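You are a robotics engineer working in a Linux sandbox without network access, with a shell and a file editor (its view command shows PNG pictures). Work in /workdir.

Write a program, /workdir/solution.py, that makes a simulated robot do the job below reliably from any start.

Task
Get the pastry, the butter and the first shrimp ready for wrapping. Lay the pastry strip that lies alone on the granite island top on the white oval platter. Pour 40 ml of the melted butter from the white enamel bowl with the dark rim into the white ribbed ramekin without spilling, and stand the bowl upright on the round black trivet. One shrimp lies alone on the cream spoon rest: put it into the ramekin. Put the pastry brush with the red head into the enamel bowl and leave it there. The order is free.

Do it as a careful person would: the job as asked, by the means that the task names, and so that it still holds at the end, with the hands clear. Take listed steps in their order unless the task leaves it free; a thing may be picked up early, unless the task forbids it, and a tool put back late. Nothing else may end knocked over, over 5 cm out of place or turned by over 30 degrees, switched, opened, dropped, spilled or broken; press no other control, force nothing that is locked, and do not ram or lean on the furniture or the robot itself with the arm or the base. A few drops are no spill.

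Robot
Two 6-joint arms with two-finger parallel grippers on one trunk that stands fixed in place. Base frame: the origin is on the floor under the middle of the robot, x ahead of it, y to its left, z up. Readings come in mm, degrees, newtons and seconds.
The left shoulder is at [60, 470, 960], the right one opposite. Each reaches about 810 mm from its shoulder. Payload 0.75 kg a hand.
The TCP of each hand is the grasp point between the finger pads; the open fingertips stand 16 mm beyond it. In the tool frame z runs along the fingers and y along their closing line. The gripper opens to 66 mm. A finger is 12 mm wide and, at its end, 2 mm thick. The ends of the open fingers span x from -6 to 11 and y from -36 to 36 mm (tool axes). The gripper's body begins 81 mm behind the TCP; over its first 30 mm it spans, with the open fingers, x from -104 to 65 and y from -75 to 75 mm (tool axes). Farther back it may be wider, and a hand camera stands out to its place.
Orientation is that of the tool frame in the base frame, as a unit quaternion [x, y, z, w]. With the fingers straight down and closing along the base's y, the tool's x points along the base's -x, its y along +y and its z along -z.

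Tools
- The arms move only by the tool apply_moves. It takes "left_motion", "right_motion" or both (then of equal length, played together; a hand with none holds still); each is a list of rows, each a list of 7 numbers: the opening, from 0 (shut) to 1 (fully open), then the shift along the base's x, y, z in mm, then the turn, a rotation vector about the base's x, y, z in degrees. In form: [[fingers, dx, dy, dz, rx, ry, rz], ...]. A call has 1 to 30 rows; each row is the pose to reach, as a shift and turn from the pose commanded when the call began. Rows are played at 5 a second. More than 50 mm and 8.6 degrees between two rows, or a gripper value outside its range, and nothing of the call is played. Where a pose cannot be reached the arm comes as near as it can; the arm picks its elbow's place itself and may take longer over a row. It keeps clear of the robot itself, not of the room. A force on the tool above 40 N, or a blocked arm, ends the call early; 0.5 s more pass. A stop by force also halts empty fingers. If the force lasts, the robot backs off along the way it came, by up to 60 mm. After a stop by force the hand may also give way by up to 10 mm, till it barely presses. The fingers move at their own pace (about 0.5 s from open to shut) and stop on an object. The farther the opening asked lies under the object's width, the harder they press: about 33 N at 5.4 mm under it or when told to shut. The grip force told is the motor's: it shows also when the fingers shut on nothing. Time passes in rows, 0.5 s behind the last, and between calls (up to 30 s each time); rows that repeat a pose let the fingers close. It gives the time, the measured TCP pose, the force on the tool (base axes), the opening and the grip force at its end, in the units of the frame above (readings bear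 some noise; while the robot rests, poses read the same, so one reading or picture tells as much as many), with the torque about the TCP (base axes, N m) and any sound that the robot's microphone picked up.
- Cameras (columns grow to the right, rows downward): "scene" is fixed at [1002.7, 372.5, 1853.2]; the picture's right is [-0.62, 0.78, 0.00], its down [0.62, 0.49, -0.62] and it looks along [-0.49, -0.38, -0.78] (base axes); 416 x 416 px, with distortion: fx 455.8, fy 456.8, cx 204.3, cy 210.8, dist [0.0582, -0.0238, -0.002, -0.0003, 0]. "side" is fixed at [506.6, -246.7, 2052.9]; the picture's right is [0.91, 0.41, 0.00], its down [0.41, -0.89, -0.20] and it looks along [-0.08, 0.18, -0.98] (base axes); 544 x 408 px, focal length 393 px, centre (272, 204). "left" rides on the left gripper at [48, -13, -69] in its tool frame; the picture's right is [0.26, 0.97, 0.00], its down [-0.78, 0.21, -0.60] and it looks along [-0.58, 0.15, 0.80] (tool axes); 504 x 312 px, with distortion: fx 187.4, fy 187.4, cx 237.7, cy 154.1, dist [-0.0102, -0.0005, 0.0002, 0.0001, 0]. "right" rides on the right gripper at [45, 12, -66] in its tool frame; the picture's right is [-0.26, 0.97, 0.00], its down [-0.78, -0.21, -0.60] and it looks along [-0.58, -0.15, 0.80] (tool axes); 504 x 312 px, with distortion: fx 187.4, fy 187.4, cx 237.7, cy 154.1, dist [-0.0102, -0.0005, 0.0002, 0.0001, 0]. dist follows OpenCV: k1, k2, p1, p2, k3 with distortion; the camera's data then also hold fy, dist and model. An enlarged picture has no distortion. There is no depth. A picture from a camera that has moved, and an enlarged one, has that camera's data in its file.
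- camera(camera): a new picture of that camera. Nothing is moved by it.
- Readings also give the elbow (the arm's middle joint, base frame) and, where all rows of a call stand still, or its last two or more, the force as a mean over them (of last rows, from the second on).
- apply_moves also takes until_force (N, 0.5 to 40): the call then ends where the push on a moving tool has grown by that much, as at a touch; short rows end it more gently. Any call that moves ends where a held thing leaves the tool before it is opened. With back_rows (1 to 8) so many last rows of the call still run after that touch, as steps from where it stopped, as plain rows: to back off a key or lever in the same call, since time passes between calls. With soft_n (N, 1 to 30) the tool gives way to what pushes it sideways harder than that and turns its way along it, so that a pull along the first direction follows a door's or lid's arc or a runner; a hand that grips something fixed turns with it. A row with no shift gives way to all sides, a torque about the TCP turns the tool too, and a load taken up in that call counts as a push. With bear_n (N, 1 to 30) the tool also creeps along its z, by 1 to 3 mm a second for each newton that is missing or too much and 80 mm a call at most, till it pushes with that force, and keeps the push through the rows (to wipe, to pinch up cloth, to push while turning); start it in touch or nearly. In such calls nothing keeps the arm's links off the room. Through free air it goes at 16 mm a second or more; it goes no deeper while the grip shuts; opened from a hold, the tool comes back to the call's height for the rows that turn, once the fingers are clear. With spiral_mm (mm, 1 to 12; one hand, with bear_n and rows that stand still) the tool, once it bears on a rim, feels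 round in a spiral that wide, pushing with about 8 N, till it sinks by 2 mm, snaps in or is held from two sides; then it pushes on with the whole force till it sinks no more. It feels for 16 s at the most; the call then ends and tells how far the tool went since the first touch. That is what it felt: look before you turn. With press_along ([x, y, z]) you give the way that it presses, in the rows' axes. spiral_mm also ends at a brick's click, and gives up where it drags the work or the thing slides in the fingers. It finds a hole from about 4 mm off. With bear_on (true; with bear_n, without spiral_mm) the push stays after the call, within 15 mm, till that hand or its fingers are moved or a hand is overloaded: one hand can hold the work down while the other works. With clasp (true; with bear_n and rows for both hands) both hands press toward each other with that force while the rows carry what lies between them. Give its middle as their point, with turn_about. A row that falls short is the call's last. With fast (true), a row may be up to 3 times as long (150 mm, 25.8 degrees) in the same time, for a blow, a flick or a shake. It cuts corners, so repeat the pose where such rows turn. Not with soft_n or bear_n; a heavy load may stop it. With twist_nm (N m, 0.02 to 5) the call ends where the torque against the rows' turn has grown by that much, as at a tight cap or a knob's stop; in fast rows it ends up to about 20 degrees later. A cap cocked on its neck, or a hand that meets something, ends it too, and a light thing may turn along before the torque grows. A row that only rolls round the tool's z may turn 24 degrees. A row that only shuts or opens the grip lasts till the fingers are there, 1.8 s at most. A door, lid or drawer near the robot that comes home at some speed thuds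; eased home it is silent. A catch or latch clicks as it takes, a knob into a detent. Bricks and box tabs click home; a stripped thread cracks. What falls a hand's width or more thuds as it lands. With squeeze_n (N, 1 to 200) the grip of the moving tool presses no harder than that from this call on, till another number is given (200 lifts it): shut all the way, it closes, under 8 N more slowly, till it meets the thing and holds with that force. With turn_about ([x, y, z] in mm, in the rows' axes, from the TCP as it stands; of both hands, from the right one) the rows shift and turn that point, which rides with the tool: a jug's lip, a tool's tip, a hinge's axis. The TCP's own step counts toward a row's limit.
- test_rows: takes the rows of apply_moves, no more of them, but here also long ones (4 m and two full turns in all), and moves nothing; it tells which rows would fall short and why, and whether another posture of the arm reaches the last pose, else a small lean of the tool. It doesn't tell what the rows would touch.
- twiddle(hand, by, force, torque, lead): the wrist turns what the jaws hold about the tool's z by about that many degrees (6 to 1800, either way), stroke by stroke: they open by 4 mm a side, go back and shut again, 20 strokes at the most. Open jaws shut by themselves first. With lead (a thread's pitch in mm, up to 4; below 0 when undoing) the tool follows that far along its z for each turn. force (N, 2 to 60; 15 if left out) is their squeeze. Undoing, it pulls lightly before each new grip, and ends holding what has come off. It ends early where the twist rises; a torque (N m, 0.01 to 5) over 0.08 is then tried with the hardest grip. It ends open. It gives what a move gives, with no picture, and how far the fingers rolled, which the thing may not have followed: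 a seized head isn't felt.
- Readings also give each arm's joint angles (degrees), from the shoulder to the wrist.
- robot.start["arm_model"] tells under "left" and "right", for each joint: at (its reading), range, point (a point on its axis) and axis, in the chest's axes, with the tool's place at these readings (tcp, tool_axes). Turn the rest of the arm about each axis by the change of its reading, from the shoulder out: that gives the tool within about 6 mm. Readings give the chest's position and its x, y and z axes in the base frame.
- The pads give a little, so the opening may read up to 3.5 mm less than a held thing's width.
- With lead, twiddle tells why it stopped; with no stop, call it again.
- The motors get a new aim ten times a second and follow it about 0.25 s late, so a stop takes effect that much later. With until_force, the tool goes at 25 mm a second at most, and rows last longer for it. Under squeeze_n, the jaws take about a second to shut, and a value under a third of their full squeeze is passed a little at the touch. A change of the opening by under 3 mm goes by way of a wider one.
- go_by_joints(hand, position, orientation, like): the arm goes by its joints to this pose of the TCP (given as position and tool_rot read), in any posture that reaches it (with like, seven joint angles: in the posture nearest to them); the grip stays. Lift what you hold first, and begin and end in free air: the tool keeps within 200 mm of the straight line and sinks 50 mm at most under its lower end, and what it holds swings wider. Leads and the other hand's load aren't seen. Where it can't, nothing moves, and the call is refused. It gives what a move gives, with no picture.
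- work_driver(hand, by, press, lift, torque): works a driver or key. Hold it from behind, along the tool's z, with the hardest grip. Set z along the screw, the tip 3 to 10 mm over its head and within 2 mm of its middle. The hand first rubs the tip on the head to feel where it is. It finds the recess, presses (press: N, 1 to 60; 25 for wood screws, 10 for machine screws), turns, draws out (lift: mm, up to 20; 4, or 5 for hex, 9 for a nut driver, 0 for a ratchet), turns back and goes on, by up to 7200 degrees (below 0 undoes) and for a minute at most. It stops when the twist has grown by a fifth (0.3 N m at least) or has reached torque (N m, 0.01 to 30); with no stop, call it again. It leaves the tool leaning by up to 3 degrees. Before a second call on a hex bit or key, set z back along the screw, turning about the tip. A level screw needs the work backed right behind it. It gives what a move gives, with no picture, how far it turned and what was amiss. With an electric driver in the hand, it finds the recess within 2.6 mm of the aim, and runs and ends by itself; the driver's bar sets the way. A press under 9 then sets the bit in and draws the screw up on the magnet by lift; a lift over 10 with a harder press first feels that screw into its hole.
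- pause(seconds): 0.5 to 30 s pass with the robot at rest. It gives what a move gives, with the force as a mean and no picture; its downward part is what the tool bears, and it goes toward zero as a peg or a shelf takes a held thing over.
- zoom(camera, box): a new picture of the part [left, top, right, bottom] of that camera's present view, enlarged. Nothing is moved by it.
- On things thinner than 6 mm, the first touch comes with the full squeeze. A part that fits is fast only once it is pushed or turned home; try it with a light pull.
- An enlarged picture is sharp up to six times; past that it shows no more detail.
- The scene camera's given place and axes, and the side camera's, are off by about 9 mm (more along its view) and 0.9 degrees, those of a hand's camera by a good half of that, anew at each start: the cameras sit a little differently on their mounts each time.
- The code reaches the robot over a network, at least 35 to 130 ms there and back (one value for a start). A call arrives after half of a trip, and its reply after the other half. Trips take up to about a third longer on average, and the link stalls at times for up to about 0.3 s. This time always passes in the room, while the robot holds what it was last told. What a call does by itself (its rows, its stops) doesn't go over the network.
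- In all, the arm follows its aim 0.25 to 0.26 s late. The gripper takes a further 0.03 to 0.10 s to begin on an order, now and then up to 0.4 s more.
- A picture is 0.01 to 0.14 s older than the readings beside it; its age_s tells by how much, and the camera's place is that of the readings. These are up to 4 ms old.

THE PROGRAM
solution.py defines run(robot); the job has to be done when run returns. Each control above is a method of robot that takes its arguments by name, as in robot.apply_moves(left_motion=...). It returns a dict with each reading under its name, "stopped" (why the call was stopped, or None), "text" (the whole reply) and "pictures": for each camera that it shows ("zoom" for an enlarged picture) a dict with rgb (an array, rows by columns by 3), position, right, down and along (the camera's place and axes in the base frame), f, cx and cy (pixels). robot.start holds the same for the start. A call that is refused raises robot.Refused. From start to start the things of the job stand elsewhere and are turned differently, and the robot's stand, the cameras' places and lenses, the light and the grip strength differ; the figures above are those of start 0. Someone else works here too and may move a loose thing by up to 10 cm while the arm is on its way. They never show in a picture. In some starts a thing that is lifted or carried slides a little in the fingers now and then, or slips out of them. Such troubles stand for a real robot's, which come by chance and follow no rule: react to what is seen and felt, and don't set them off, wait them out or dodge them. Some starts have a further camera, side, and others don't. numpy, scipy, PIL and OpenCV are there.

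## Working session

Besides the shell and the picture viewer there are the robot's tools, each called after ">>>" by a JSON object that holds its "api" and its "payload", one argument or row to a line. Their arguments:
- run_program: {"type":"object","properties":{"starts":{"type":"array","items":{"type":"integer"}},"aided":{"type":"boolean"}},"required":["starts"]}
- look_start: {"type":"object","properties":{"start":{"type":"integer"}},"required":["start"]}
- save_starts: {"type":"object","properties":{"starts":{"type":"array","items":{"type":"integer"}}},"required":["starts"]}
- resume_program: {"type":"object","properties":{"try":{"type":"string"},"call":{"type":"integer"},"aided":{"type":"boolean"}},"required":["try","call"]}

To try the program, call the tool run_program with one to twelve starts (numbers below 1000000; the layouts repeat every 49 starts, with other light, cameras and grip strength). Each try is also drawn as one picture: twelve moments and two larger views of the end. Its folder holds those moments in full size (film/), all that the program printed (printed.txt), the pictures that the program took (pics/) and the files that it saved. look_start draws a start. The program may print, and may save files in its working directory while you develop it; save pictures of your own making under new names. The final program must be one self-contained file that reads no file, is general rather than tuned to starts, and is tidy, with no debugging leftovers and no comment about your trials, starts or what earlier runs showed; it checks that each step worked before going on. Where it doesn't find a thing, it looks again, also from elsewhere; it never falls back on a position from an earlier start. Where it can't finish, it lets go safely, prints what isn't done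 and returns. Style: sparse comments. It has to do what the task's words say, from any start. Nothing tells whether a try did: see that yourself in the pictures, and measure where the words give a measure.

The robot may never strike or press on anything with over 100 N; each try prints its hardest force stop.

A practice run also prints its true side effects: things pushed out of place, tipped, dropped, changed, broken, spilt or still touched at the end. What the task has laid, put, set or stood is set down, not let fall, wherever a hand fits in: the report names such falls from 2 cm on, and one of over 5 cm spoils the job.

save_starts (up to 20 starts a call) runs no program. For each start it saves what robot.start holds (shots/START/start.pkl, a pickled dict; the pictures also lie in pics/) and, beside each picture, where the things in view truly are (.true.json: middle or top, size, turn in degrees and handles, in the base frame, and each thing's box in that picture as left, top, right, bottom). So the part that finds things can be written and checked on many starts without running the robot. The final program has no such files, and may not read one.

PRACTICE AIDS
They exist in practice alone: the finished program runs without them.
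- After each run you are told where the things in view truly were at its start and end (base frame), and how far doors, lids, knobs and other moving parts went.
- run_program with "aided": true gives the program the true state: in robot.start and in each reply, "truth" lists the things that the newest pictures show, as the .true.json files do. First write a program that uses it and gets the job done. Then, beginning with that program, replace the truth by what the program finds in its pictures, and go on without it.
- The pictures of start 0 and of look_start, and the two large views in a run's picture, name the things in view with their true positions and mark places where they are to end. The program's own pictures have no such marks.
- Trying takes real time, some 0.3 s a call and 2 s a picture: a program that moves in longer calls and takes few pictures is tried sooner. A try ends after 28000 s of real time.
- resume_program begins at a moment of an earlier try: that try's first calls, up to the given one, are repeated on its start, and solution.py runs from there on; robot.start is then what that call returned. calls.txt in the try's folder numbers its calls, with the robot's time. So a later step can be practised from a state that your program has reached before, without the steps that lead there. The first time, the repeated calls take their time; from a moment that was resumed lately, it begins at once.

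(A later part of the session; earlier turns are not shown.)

>>> {"api": "run_program", "payload": {
  "starts": [0,20,1,3,10,38,24,4,11,12,15,18],
  "aided": true
}}

```text
start 0: the program ran to its end; ended at 553 s after 495 calls; force stops 1, the hardest at 40 N; side effects: none; picture: runs/017_start0/film.png
truly, at the start (base frame, mm): kataifi pastry strip middle [578.0, 101.0, 919.0]; serving platter middle [610.0, 250.0, 928.0], turned -90.0 degrees; white enamel bowl middle [661.0, -208.0, 953.0], turned -174.0 degrees; ramekin middle [600.0, 0.0, 937.0], turned -90.0 degrees; trivet middle [425.0, -72.0, 923.0], turned -90.0 degrees; peeled shrimp middle [684.0, 33.0, 932.0]; pastry brush middle [589.0, -378.0, 920.0], turned 171.0 degrees
truly, at the end (base frame, mm): kataifi pastry strip middle [607.0, 249.0, 926.0]; serving platter middle [610.0, 250.0, 928.0], turned -90.0 degrees; white enamel bowl middle [426.0, -73.0, 971.0], turned -174.0 degrees; ramekin middle [597.0, 2.0, 937.0], turned -90.0 degrees; trivet middle [425.0, -72.0, 923.0], turned -90.0 degrees; peeled shrimp middle [603.0, -4.0, 933.0]; pastry brush middle [448.0, -21.0, 1002.0], turned -110.0 degrees
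t 552.9 calls 495 fails ['355 approach: stopped in row 8 (left hand): the force on the too'] ml 40.6

start 20: the program ran to its end; ended at 705 s after 580 calls; force stops 0; side effects: none; picture: runs/017_start20/film.png
truly, at the start (base frame, mm): kataifi pastry strip middle [578.0, 101.0, 919.0]; serving platter middle [610.0, 250.0, 928.0], turned -90.0 degrees; white enamel bowl middle [623.0, -143.0, 953.0], turned 175.0 degrees; ramekin middle [600.0, 0.0, 937.0], turned -90.0 degrees; trivet middle [429.0, -102.0, 923.0], turned 89.0 degrees; peeled shrimp middle [684.0, 33.0, 932.0]; pastry brush middle [479.0, -301.0, 920.0], turned 18.0 degrees
truly, at the end (base frame, mm): kataifi pastry strip middle [606.0, 258.0, 926.0]; serving platter middle [610.0, 250.0, 928.0], turned -90.0 degrees; white enamel bowl middle [429.0, -102.0, 971.0], turned 174.0 degrees; ramekin middle [604.0, 5.0, 937.0], turned -94.0 degrees; trivet middle [429.0, -102.0, 923.0], turned 89.0 degrees; peeled shrimp middle [603.0, 1.0, 930.0]; pastry brush middle [438.0, -47.0, 1001.0], turned -98.0 degrees
t 705.2 calls 580 fails [] ml 38.7

start 1: the program ran to its end; ended at 865 s after 688 calls; force stops 0; side effects: none; picture: runs/017_start1/film.png
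truly, at the start (base frame, mm): kataifi pastry strip middle [478.0, 101.0, 919.0]; serving platter middle [510.0, 250.0, 928.0], turned -90.0 degrees; white enamel bowl middle [490.0, -150.0, 953.0], turned -90.0 degrees; ramekin middle [500.0, 0.0, 937.0], turned -90.0 degrees; trivet middle [330.0, -29.0, 923.0], turned -96.0 degrees; peeled shrimp middle [584.0, 33.0, 932.0]; pastry brush middle [527.0, -294.0, 920.0], turned -165.0 degrees; cream spoon rest middle [624.0, 32.0, 941.0], turned -90.0 degrees; lemon middle [640.0, -660.0, 942.0], turned -60.0 degrees
truly, at the end (base frame, mm): kataifi pastry strip middle [521.0, 243.0, 927.0]; serving platter middle [510.0, 250.0, 928.0], turned -90.0 degrees; white enamel bowl middle [332.0, -27.0, 971.0], turned -94.0 degrees; ramekin middle [500.0, 0.0, 937.0], turned -90.0 degrees; trivet middle [330.0, -29.0, 923.0], turned -96.0 degrees; peeled shrimp middle [508.0, -2.0, 933.0]; pastry brush middle [334.0, 28.0, 1000.0], turned -89.0 degrees; lemon middle [640.0, -660.0, 942.0], turned -60.0 degrees; garlic bulb middle [630.0, -760.0, 940.0], turned -90.0 degrees
t 864.9 calls 688 fails ['138 approach: the pastry has moved'] ml 40.6

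start 3: the program ran to its end; ended at 693 s after 566 calls; force stops 0; side effects: none; picture: runs/017_start3/film.png
truly, at the start (base frame, mm): kataifi pastry strip middle [528.0, 51.0, 919.0]; serving platter middle [560.0, 200.0, 928.0], turned -90.0 degrees; white enamel bowl middle [540.0, -200.0, 953.0], turned -90.0 degrees; ramekin middle [550.0, -50.0, 937.0], turned -90.0 degrees; trivet middle [381.0, -108.0, 923.0], turned -180.0 degrees; peeled shrimp middle [634.0, -17.0, 932.0]; pastry brush middle [577.0, -420.0, 920.0], turned -125.0 degrees
truly, at the end (base frame, mm): kataifi pastry strip middle [571.0, 192.0, 927.0]; serving platter middle [560.0, 200.0, 928.0], turned -90.0 degrees; white enamel bowl middle [387.0, -104.0, 971.0], turned -112.0 degrees; ramekin middle [557.0, -46.0, 937.0], turned -103.0 degrees; trivet middle [381.0, -108.0, 923.0], turned -180.0 degrees; peeled shrimp middle [564.0, -43.0, 930.0]; pastry brush middle [382.0, -52.0, 999.0], turned -72.0 degrees; lemon middle [690.0, -710.0, 942.0], turned -60.0 degrees
t 692.9 calls 566 fails [] ml 39.7

start 10: the program ran to its end; ended at 734 s after 572 calls; force stops 0; side effects: none; picture: runs/017_start10/film.png
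truly, at the start (base frame, mm): kataifi pastry strip middle [528.0, 51.0, 919.0]; serving platter middle [560.0, 200.0, 928.0], turned -90.0 degrees; white enamel bowl middle [540.0, -200.0, 953.0], turned -90.0 degrees; ramekin middle [550.0, -50.0, 937.0], turned -90.0 degrees; trivet middle [385.0, -158.0, 923.0], turned -87.0 degrees; peeled shrimp middle [634.0, -17.0, 932.0]; pastry brush middle [663.0, -389.0, 920.0], turned 95.0 degrees
truly, at the end (base frame, mm): kataifi pastry strip middle [569.0, 194.0, 927.0]; serving platter middle [560.0, 200.0, 928.0], turned -90.0 degrees; white enamel bowl middle [385.0, -154.0, 971.0], turned -83.0 degrees; ramekin middle [553.0, -46.0, 937.0], turned -104.0 degrees; trivet middle [385.0, -158.0, 923.0], turned -87.0 degrees; peeled shrimp middle [562.0, -43.0, 930.0]; pastry brush middle [389.0, -99.0, 1001.0], turned -99.0 degrees; lemon middle [690.0, -710.0, 942.0], turned -60.0 degrees
t 733.9 calls 572 fails [] ml 39.7

start 38: the program ran to its end; ended at 793 s after 629 calls; force stops 0; side effects: none; picture: runs/017_start38/film.png
truly, at the start (base frame, mm): kataifi pastry strip middle [528.0, 51.0, 919.0]; serving platter middle [560.0, 200.0, 928.0], turned -90.0 degrees; white enamel bowl middle [540.0, -200.0, 953.0], turned -90.0 degrees; ramekin middle [550.0, -50.0, 937.0], turned -90.0 degrees; trivet middle [384.0, -157.0, 923.0], turned 8.0 degrees; peeled shrimp middle [634.0, -17.0, 932.0]; pastry brush middle [668.0, -404.0, 920.0], turned 94.0 degrees
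truly, at the end (base frame, mm): kataifi pastry strip middle [573.0, 204.0, 926.0]; serving platter middle [560.0, 200.0, 928.0], turned -90.0 degrees; white enamel bowl middle [382.0, -161.0, 971.0], turned -94.0 degrees; ramekin middle [551.0, -48.0, 937.0], turned -96.0 degrees; trivet middle [384.0, -157.0, 923.0], turned 8.0 degrees; peeled shrimp middle [557.0, -40.0, 930.0]; pastry brush middle [407.0, -209.0, 1000.0], turned 121.0 degrees; lemon middle [690.0, -710.0, 942.0], turned -60.0 degrees
t 793.0 calls 629 fails ['522 approach: the brush has moved'] ml 39.2

start 24: the program ran to its end; ended at 733 s after 603 calls; force stops 0; side effects: none; picture: runs/017_start24/film.png
truly, at the start (base frame, mm): kataifi pastry strip middle [428.0, 51.0, 919.0]; serving platter middle [460.0, 200.0, 928.0], turned -90.0 degrees; white enamel bowl middle [527.0, -209.0, 953.0], turned 96.0 degrees; ramekin middle [450.0, -50.0, 937.0], turned -90.0 degrees; trivet middle [295.0, -159.0, 923.0], turned -25.0 degrees; peeled shrimp middle [534.0, -17.0, 932.0]; pastry brush middle [494.0, -457.0, 920.0], turned -68.0 degrees; cream spoon rest middle [574.0, -18.0, 941.0], turned -90.0 degrees
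truly, at the end (base frame, mm): kataifi pastry strip middle [454.0, 212.0, 927.0]; serving platter middle [460.0, 200.0, 928.0], turned -89.0 degrees; white enamel bowl middle [296.0, -158.0, 971.0], turned 86.0 degrees; ramekin middle [450.0, -86.0, 937.0], turned -87.0 degrees; trivet middle [295.0, -159.0, 923.0], turned -25.0 degrees; peeled shrimp middle [457.0, -75.0, 930.0]; pastry brush middle [296.0, -105.0, 999.0], turned -90.0 degrees; lemon middle [590.0, -710.0, 942.0], turned -60.0 degrees; garlic bulb middle [580.0, -810.0, 940.0], turned -90.0 degrees
t 732.6 calls 603 fails [] ml 38.7

start 4: the program ran to its end; ended at 636 s after 503 calls; force stops 0; side effects: none; picture: runs/017_start4/film.png
truly, at the start (base frame, mm): kataifi pastry strip middle [478.0, 1.0, 919.0]; serving platter middle [510.0, 150.0, 928.0], turned -90.0 degrees; white enamel bowl middle [490.0, -250.0, 953.0], turned -90.0 degrees; ramekin middle [500.0, -100.0, 937.0], turned -90.0 degrees; trivet middle [335.0, -256.0, 923.0], turned 77.0 degrees; peeled shrimp middle [584.0, -67.0, 932.0]; pastry brush middle [402.0, -455.0, 920.0], turned -175.0 degrees; cream spoon rest middle [624.0, -68.0, 941.0], turned -90.0 degrees
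truly, at the end (base frame, mm): kataifi pastry strip middle [518.0, 153.0, 926.0]; serving platter middle [510.0, 150.0, 928.0], turned -90.0 degrees; white enamel bowl middle [338.0, -253.0, 971.0], turned -77.0 degrees; ramekin middle [488.0, -122.0, 937.0], turned -93.0 degrees; trivet middle [335.0, -256.0, 923.0], turned 77.0 degrees; peeled shrimp middle [490.0, -112.0, 930.0]; pastry brush middle [338.0, -202.0, 999.0], turned -89.0 degrees; lemon middle [640.0, -760.0, 942.0], turned -60.0 degrees
t 636.2 calls 503 fails [] ml 42.5

start 11: the program ran to its end; ended at 675 s after 582 calls; force stops 0; side effects: none; picture: runs/017_start11/film.png
truly, at the start (base frame, mm): kataifi pastry strip middle [528.0, 1.0, 919.0]; serving platter middle [560.0, 150.0, 928.0], turned -90.0 degrees; white enamel bowl middle [597.0, -296.0, 953.0], turned -82.0 degrees; ramekin middle [550.0, -100.0, 937.0], turned -90.0 degrees; trivet middle [391.0, -213.0, 923.0], turned -167.0 degrees; peeled shrimp middle [634.0, -67.0, 932.0]; pastry brush middle [552.0, -502.0, 920.0], turned 49.0 degrees
truly, at the end (base frame, mm): kataifi pastry strip middle [556.0, 150.0, 926.0]; serving platter middle [560.0, 150.0, 928.0], turned -90.0 degrees; white enamel bowl middle [373.0, -212.0, 971.0], turned -70.0 degrees; ramekin middle [551.0, -97.0, 937.0], turned -83.0 degrees; trivet middle [391.0, -213.0, 923.0], turned -167.0 degrees; peeled shrimp middle [558.0, -104.0, 930.0]; pastry brush middle [320.0, -211.0, 1000.0], turned -1.0 degrees
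t 674.9 calls 582 fails ['528 approach: the bowl has moved'] ml 40.6

start 12: the program ran to its end; ended at 690 s after 564 calls; force stops 0; side effects: none; picture: runs/017_start12/film.png
truly, at the start (base frame, mm): kataifi pastry strip middle [528.0, 51.0, 919.0]; serving platter middle [560.0, 200.0, 928.0], turned -90.0 degrees; white enamel bowl middle [540.0, -200.0, 953.0], turned -90.0 degrees; ramekin middle [550.0, -50.0, 937.0], turned -90.0 degrees; trivet middle [383.0, -91.0, 923.0], turned 98.0 degrees; peeled shrimp middle [634.0, -17.0, 932.0]; pastry brush middle [631.0, -405.0, 920.0], turned 105.0 degrees
truly, at the end (base frame, mm): kataifi pastry strip middle [572.0, 193.0, 927.0]; serving platter middle [560.0, 200.0, 928.0], turned -90.0 degrees; white enamel bowl middle [384.0, -88.0, 971.0], turned -78.0 degrees; ramekin middle [553.0, -48.0, 937.0], turned -100.0 degrees; trivet middle [383.0, -91.0, 923.0], turned 98.0 degrees; peeled shrimp middle [558.0, -52.0, 932.0]; pastry brush middle [395.0, -37.0, 999.0], turned -101.0 degrees; lemon middle [690.0, -710.0, 942.0], turned -60.0 degrees
t 689.9 calls 564 fails [] ml 39.7

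start 15: the program ran to its end; ended at 748 s after 632 calls; force stops 0; side effects: none; picture: runs/017_start15/film.png
truly, at the start (base frame, mm): kataifi pastry strip middle [528.0, 51.0, 919.0]; serving platter middle [560.0, 200.0, 928.0], turned -90.0 degrees; white enamel bowl middle [556.0, -204.0, 953.0], turned 8.0 degrees; ramekin middle [550.0, -50.0, 937.0], turned -90.0 degrees; trivet middle [384.0, -174.0, 923.0], turned -9.0 degrees; peeled shrimp middle [634.0, -17.0, 932.0]; pastry brush middle [580.0, -437.0, 920.0], turned -109.0 degrees
truly, at the end (base frame, mm): kataifi pastry strip middle [567.0, 199.0, 926.0]; serving platter middle [560.0, 200.0, 928.0], turned -90.0 degrees; white enamel bowl middle [385.0, -174.0, 971.0], turned 16.0 degrees; ramekin middle [552.0, -45.0, 937.0], turned -80.0 degrees; trivet middle [384.0, -174.0, 923.0], turned -9.0 degrees; peeled shrimp middle [562.0, -41.0, 930.0]; pastry brush middle [398.0, -120.0, 1001.0], turned -95.0 degrees; lemon middle [690.0, -710.0, 942.0], turned -60.0 degrees
t 747.6 calls 632 fails ['526 approach: the brush has moved'] ml 39.7

start 18: the program ran to its end; ended at 707 s after 573 calls; force stops 0; side effects: none; picture: runs/017_start18/film.png
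truly, at the start (base frame, mm): kataifi pastry strip middle [478.0, 51.0, 919.0]; serving platter middle [510.0, 200.0, 928.0], turned -90.0 degrees; white enamel bowl middle [490.0, -200.0, 953.0], turned -90.0 degrees; ramekin middle [500.0, -50.0, 937.0], turned -90.0 degrees; trivet middle [334.0, -151.0, 923.0], turned -171.0 degrees; peeled shrimp middle [584.0, -17.0, 932.0]; pastry brush middle [371.0, -341.0, 920.0], turned 178.0 degrees; cream spoon rest middle [624.0, -18.0, 941.0], turned -90.0 degrees
truly, at the end (base frame, mm): kataifi pastry strip middle [517.0, 207.0, 926.0]; serving platter middle [510.0, 200.0, 928.0], turned -90.0 degrees; white enamel bowl middle [333.0, -146.0, 971.0], turned -86.0 degrees; ramekin middle [487.0, -78.0, 937.0], turned -93.0 degrees; trivet middle [334.0, -151.0, 923.0], turned -171.0 degrees; peeled shrimp middle [487.0, -66.0, 930.0]; pastry brush middle [334.0, -90.0, 1001.0], turned -89.0 degrees; lemon middle [640.0, -710.0, 942.0], turned -60.0 degrees; garlic bulb middle [630.0, -810.0, 940.0], turned -90.0 degrees
t 707.0 calls 573 fails ['473 approach: the brush has moved'] ml 40.6
```

```bash
cd /workdir/runs; ls 017_start0 017_start0/film; for s in 0 1 38 11 15 18; do echo == $s; grep -n -B7 -A3 "FAILED" 017_start$s/dev.txt | cut -c1-210 | sed 's/\.0//g'; done
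```

```text
017_start0:
calls.txt
dev.txt
film
film.png
log.pkl
pics
printed.txt
solution.py

017_start0/film:
00_0s.png
01_24s.png
02_79s.png
03_98s.png
04_127s.png
05_161s.png
06_206s.png
07_256s.png
08_318s.png
09_374s.png
10_472s.png
11_553s.png
== 0
131-[340 378.1]      approach(left <[680.4  59.3 944.9] x-86 z128/-32>) -> None err [-0.4  0.6 -3.8] <[680.1  59.9 966.1] x-87 z127/-32> w30 q[ -34.   58.   30.    3.   39. -143.] e[-0.2 -1.3  0.7  0.1 -0.7 -
132-[349 387.2]      lower(left 944.86) -> 943.83 <[680.9  57.3 943.8] x-87 z128/-32> w30 q[ -34.   60.   29.    3.   39. -143.] e[-0.1 -2.1 -0.1  0.2 -0.1 -0.4] F[10.8, -7.2, 0.5] 
133-[350 389.8]      set_fingers(left 0 5) -> None <[680.4  57.6 943.6] x-87 z128/-32> w9.2 q[ -34.   60.   29.    3.   39. -143.] e[-0.1 -2.  -0.2  0.3 -0.3 -0.4] F[-17.2, 11.6, -0.6] 
134-[350 389.8]    < take -> left  
135-[350 389.8]    > put(left Plan(-6.2 left <[604.2   1.7 974.4] x-137 z130/-43> | <[598.2 -11.9 950. ] x-53 z49/-171>) 24 12)
136-[352 393.3]      point_camera(Plan(-0 right <[ 483.   -82.7 1147.1] x5 z134/37> | None)) -> None  
137-[353 395.3]      STOPPED stopped in row 8 (left hand): the force on the tool passed its limit at 40 N (the readings are from after the stop); the commanded pose is now the measured one {'left': ([15.8, -11.
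138:[355 396.9]      FAILED in approach stopped in row 8 (left hand): the force on the tool passed its limit at 40 N (the readings are from after the stop); the commanded pose is now the measured one
139-[355 396.9]  > recover()
140-[371 407.5]    stays(bowl views:sc,sc,sc,sc,si,si,si,si,si,si,le,ri) -> True (0.79, 10) shift 0 
141-[371 407.5]    stays(ramekin views:sc,sc,sc,sc,si,si,si,si,si,si,le,ri) -> True (0.70, 10) shift 0 
== 1
40-[130 167.5]    > take(strip Plan(-3.4 left <[473.6 126.2 959.3] x-78 z174/-78> | <[471.3 198.  929.5] x92 z0/0>) 120)
41-[131 170.5]      set_fingers(left 48) -> None <[ 491.8  227.3 1074.9] x107 z164/24> w48 q[-32.  22.  58.   9.  93.  40.] e[-0.1 -2.6  0.6  0.2 -0.4 -0.1] F[19.1, -11, 8.6] 
42-[133 174]      point_camera(Plan(-0.2 right <[ 417.7  -13.5 1124.8] x132 z138/76> | None)) -> None  
43-[138 179.8]      stays(ramekin views:sc,ri,le,si) -> True (0.88, 10) shift 0 
44-[138 179.8]      stays(rest views:sc,ri,le,si) -> True (0.80, 10) shift 0 
45-[138 179.8]      stays(platter views:sc,ri,le,si) -> True (0.72, 10) shift 0 
46-[138 179.8]      strip_stays(views:sc,ri,le,si) -> False  
47:[138 179.8]      FAILED in approach the pastry has moved
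48-[138 179.8]  > recover()
49-[152 194.7]    stays(bowl views:sc,sc,sc,sc,si,si,le,ri) -> True (0.87, 10) shift 0 
50-[152 194.7]    stays(ramekin views:sc,sc,sc,sc,si,si,le,ri) -> True (0.86, 10) shift 0 
== 38
203-[504 623.2]    point_camera(Plan(-0.3 right <[ 603.3 -383.2 1059.6] x49 z158/-10> | None)) -> None  
204-[507 623.2]    inspect(brush) -> <[ 666.6 -400.   914. ] x94 z0/0> (0.93, 10) TRUE [668, -404, 920] 94 0 
205-[507 623.2]    > take(brush Plan(-5.9 right <[ 666.6 -449.2  936.7] x114 z135/-66> | <[ 647.  -404.8  914. ] x114 z0/0>) 120)
206-[508 627.5]      set_fingers(right 44) -> None <[ 605.2 -385.5 1059.1] x48 z158/-11> w43.7 q[ 12.  26.  56.  -9.  77. 142.] e[ 0.1 -0.1 -1.2 -0.1  0.5  0.1] F[-11.5, -3.1, -3.9] 
207-[511 639.2]      point_camera(Plan(-8.1 left <[ 505.4 -126.8 1073. ] x-149 z109/-71> | None)) -> None  
208-[516 644.4]      stays(brush views:sc,ri,le,si) -> True (0.84, 10) shift 0 
209-[522 649.1]      stays(brush views:sc,ri,le,si) -> False (02, 10) shift 5.2 
210:[522 649.1]      FAILED in approach the brush has moved
211-[522 649.1]  > recover()
212-[541 670.1]    stays(bowl views:sc,sc,sc,sc,si,si,si,si,si,si,le,ri) -> True (0.74, 10) shift 0 
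213-[541 670.1]    stays(ramekin views:sc,sc,sc,sc,si,si,si,si,si,si,le,ri) -> True (0.65, 10) shift 0 
== 11
215-[513 583.6]      lower(right 9230) -> 929.41 <[ 518.7 -544.5  929.4] x49 z179/-179> w43.5 q[-10.  24.  82.   1.  76. 122.] e[-0.  -1.3 -0.3  0.   0.2  0.1] F[10.6, -1.1, 2.6] 
216-[514 584.9]      set_fingers(right 0 200) -> None <[ 518.7 -545.   929.5] x49 z179/-179> w16 q[-10.  24.  82.   1.  76. 122.] e[ 0.1 -1.3 -0.3 -0.1  0.2  0.3] F[9.5, -1.2, 0.5] 
217-[514 584.9]    < take -> right  
218-[519 587.4]    regard(right) -> None (<[ 559.3 -500.7  979.5] x50 z18/153>, (0.85, 0.88)) now <[ 559.3 -500.7  979.5] x50 z18/153> held <[60.1  0.8 16.2] x-0 z169/-93> TRUE [552, -503, 986] 50 7 
219-[519 587.4]    > put(right Plan(0 right <[ 389.3 -112.5 1043.9] x-90 z144/71> | <[ 391.3 -152.8  996.6] x-90 z34/-90>) 34 0)
220-[521 594.3]      point_camera(Plan(-0.4 left <[ 337.9   34.3 1206.6] x-75 z133/-75> | None)) -> None  
221-[528 610.1]      stays(bowl views:sc,ri,le,si) -> False (0.16, 10) shift 2.8 
222:[528 610.1]      FAILED in approach the bowl has moved
223-[528 610.1]  > recover()
224-[544 619.1]    stays(bowl views:sc,sc,sc,sc,sc,sc,si,si,si,si,le,ri) -> False (0.17, 0.91) shift 2.4 
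225-[544 619.1]    search(bowl views:sc,sc,sc,sc,sc,sc,si,si,si,si,le,ri) -> ((<[ 376.1 -209.8  932. ] x0 z0/0>, 0.63), (<[ 365.3 -212.1  914. ] x0 z0/0>, 0.55))  
== 15
200-[510 598.8]    point_camera(Plan(-0.3 right <[ 527.5 -415.1 1065.3] x47 z164/-33> | None)) -> None  
201-[513 598.8]    inspect(brush) -> <[ 571.1 -444.1  914. ] x-110 z0/0> (0.92, 10) TRUE [580, -437, 920] -109 0 
202-[513 598.8]    > take(brush Plan(-0 right <[ 589.7 -392.7  935.2] x70 z177/70> | <[ 571.1 -444.1  914. ] x-110 z0/0>) 120)
203-[514 603.8]      set_fingers(right 44) -> None <[ 526.8 -413.6 1065.3] x47 z164/-34> w43.8 q[ 14.  14.  72. -15.  80. 145.] e[ 0.1 -0.  -0.7 -0.1  0.1  0.1] F[-7.4, -1, -1.1] 
204-[516 610]      point_camera(Plan(-4.6 left <[ 432.3 -107.6 1139.3] x-115 z116/-67> | None)) -> None  
205-[521 612.4]      stays(brush views:sc,ri,le,si) -> True (0.87, 10) shift 0 
206-[526 615.6]      stays(brush views:sc,ri,le,si) -> False (-0.17, 10) shift 24.3 
207:[526 615.6]      FAILED in approach the brush has moved
208-[526 615.6]  > recover()
209-[547 633.4]    stays(bowl views:sc,sc,sc,sc,sc,sc,si,si,si,si,si,si,le,ri) -> True (0.79, 10) shift 0 
210-[547 633.4]    stays(ramekin views:sc,sc,sc,sc,sc,sc,si,si,si,si,si,si,le,ri) -> True (0.82, 10) shift 0 
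== 18
193-[453 546.2]    point_camera(Plan(-0.1 right <[ 382.9 -310.6 1070.1] x-14 z170/-127> | None)) -> None  
194-[456 546.2]    inspect(brush) -> <[ 367.3 -341.7  914. ] x178 z0/0> (0.89, 10) TRUE [371, -341, 920] 178 0 
195-[456 546.2]    > take(brush Plan(0 right <[ 427.8 -344.3  935. ] x178 z180/178> | <[ 367.3 -341.7  914. ] x178 z0/0>) 120)
196-[457 551.6]      set_fingers(right 44) -> None <[ 383.8 -312.3 1072. ] x-15 z170/-127> w43.9 q[  29.    6.   80.   -5.  102. -137.] e[ 0.1 -1.3 -0.6 -0.1  0.6 -0.2] F[5.9, 3.3, -1.3] 
197-[460 562.8]      point_camera(Plan(-3.3 left <[ 310.5 -191.8 1052. ] x-5 z116/-53> | None)) -> None  
198-[465 568.4]      stays(brush views:sc,ri,le,si) -> True (0.70, 10) shift 0 
199-[473 574.9]      stays(brush views:sc,ri,le,si) -> False (00, 10) shift 6.7 
200:[473 574.9]      FAILED in approach the brush has moved
201-[473 574.9]  > recover()
202-[490 592.9]    stays(bowl views:sc,sc,sc,sc,si,si,si,si,le,ri) -> True (0.78, 10) shift 0 
203-[490 592.9]    stays(ramekin views:sc,sc,sc,sc,si,si,si,si,le,ri) -> True (0.86, 10) shift 0 
```

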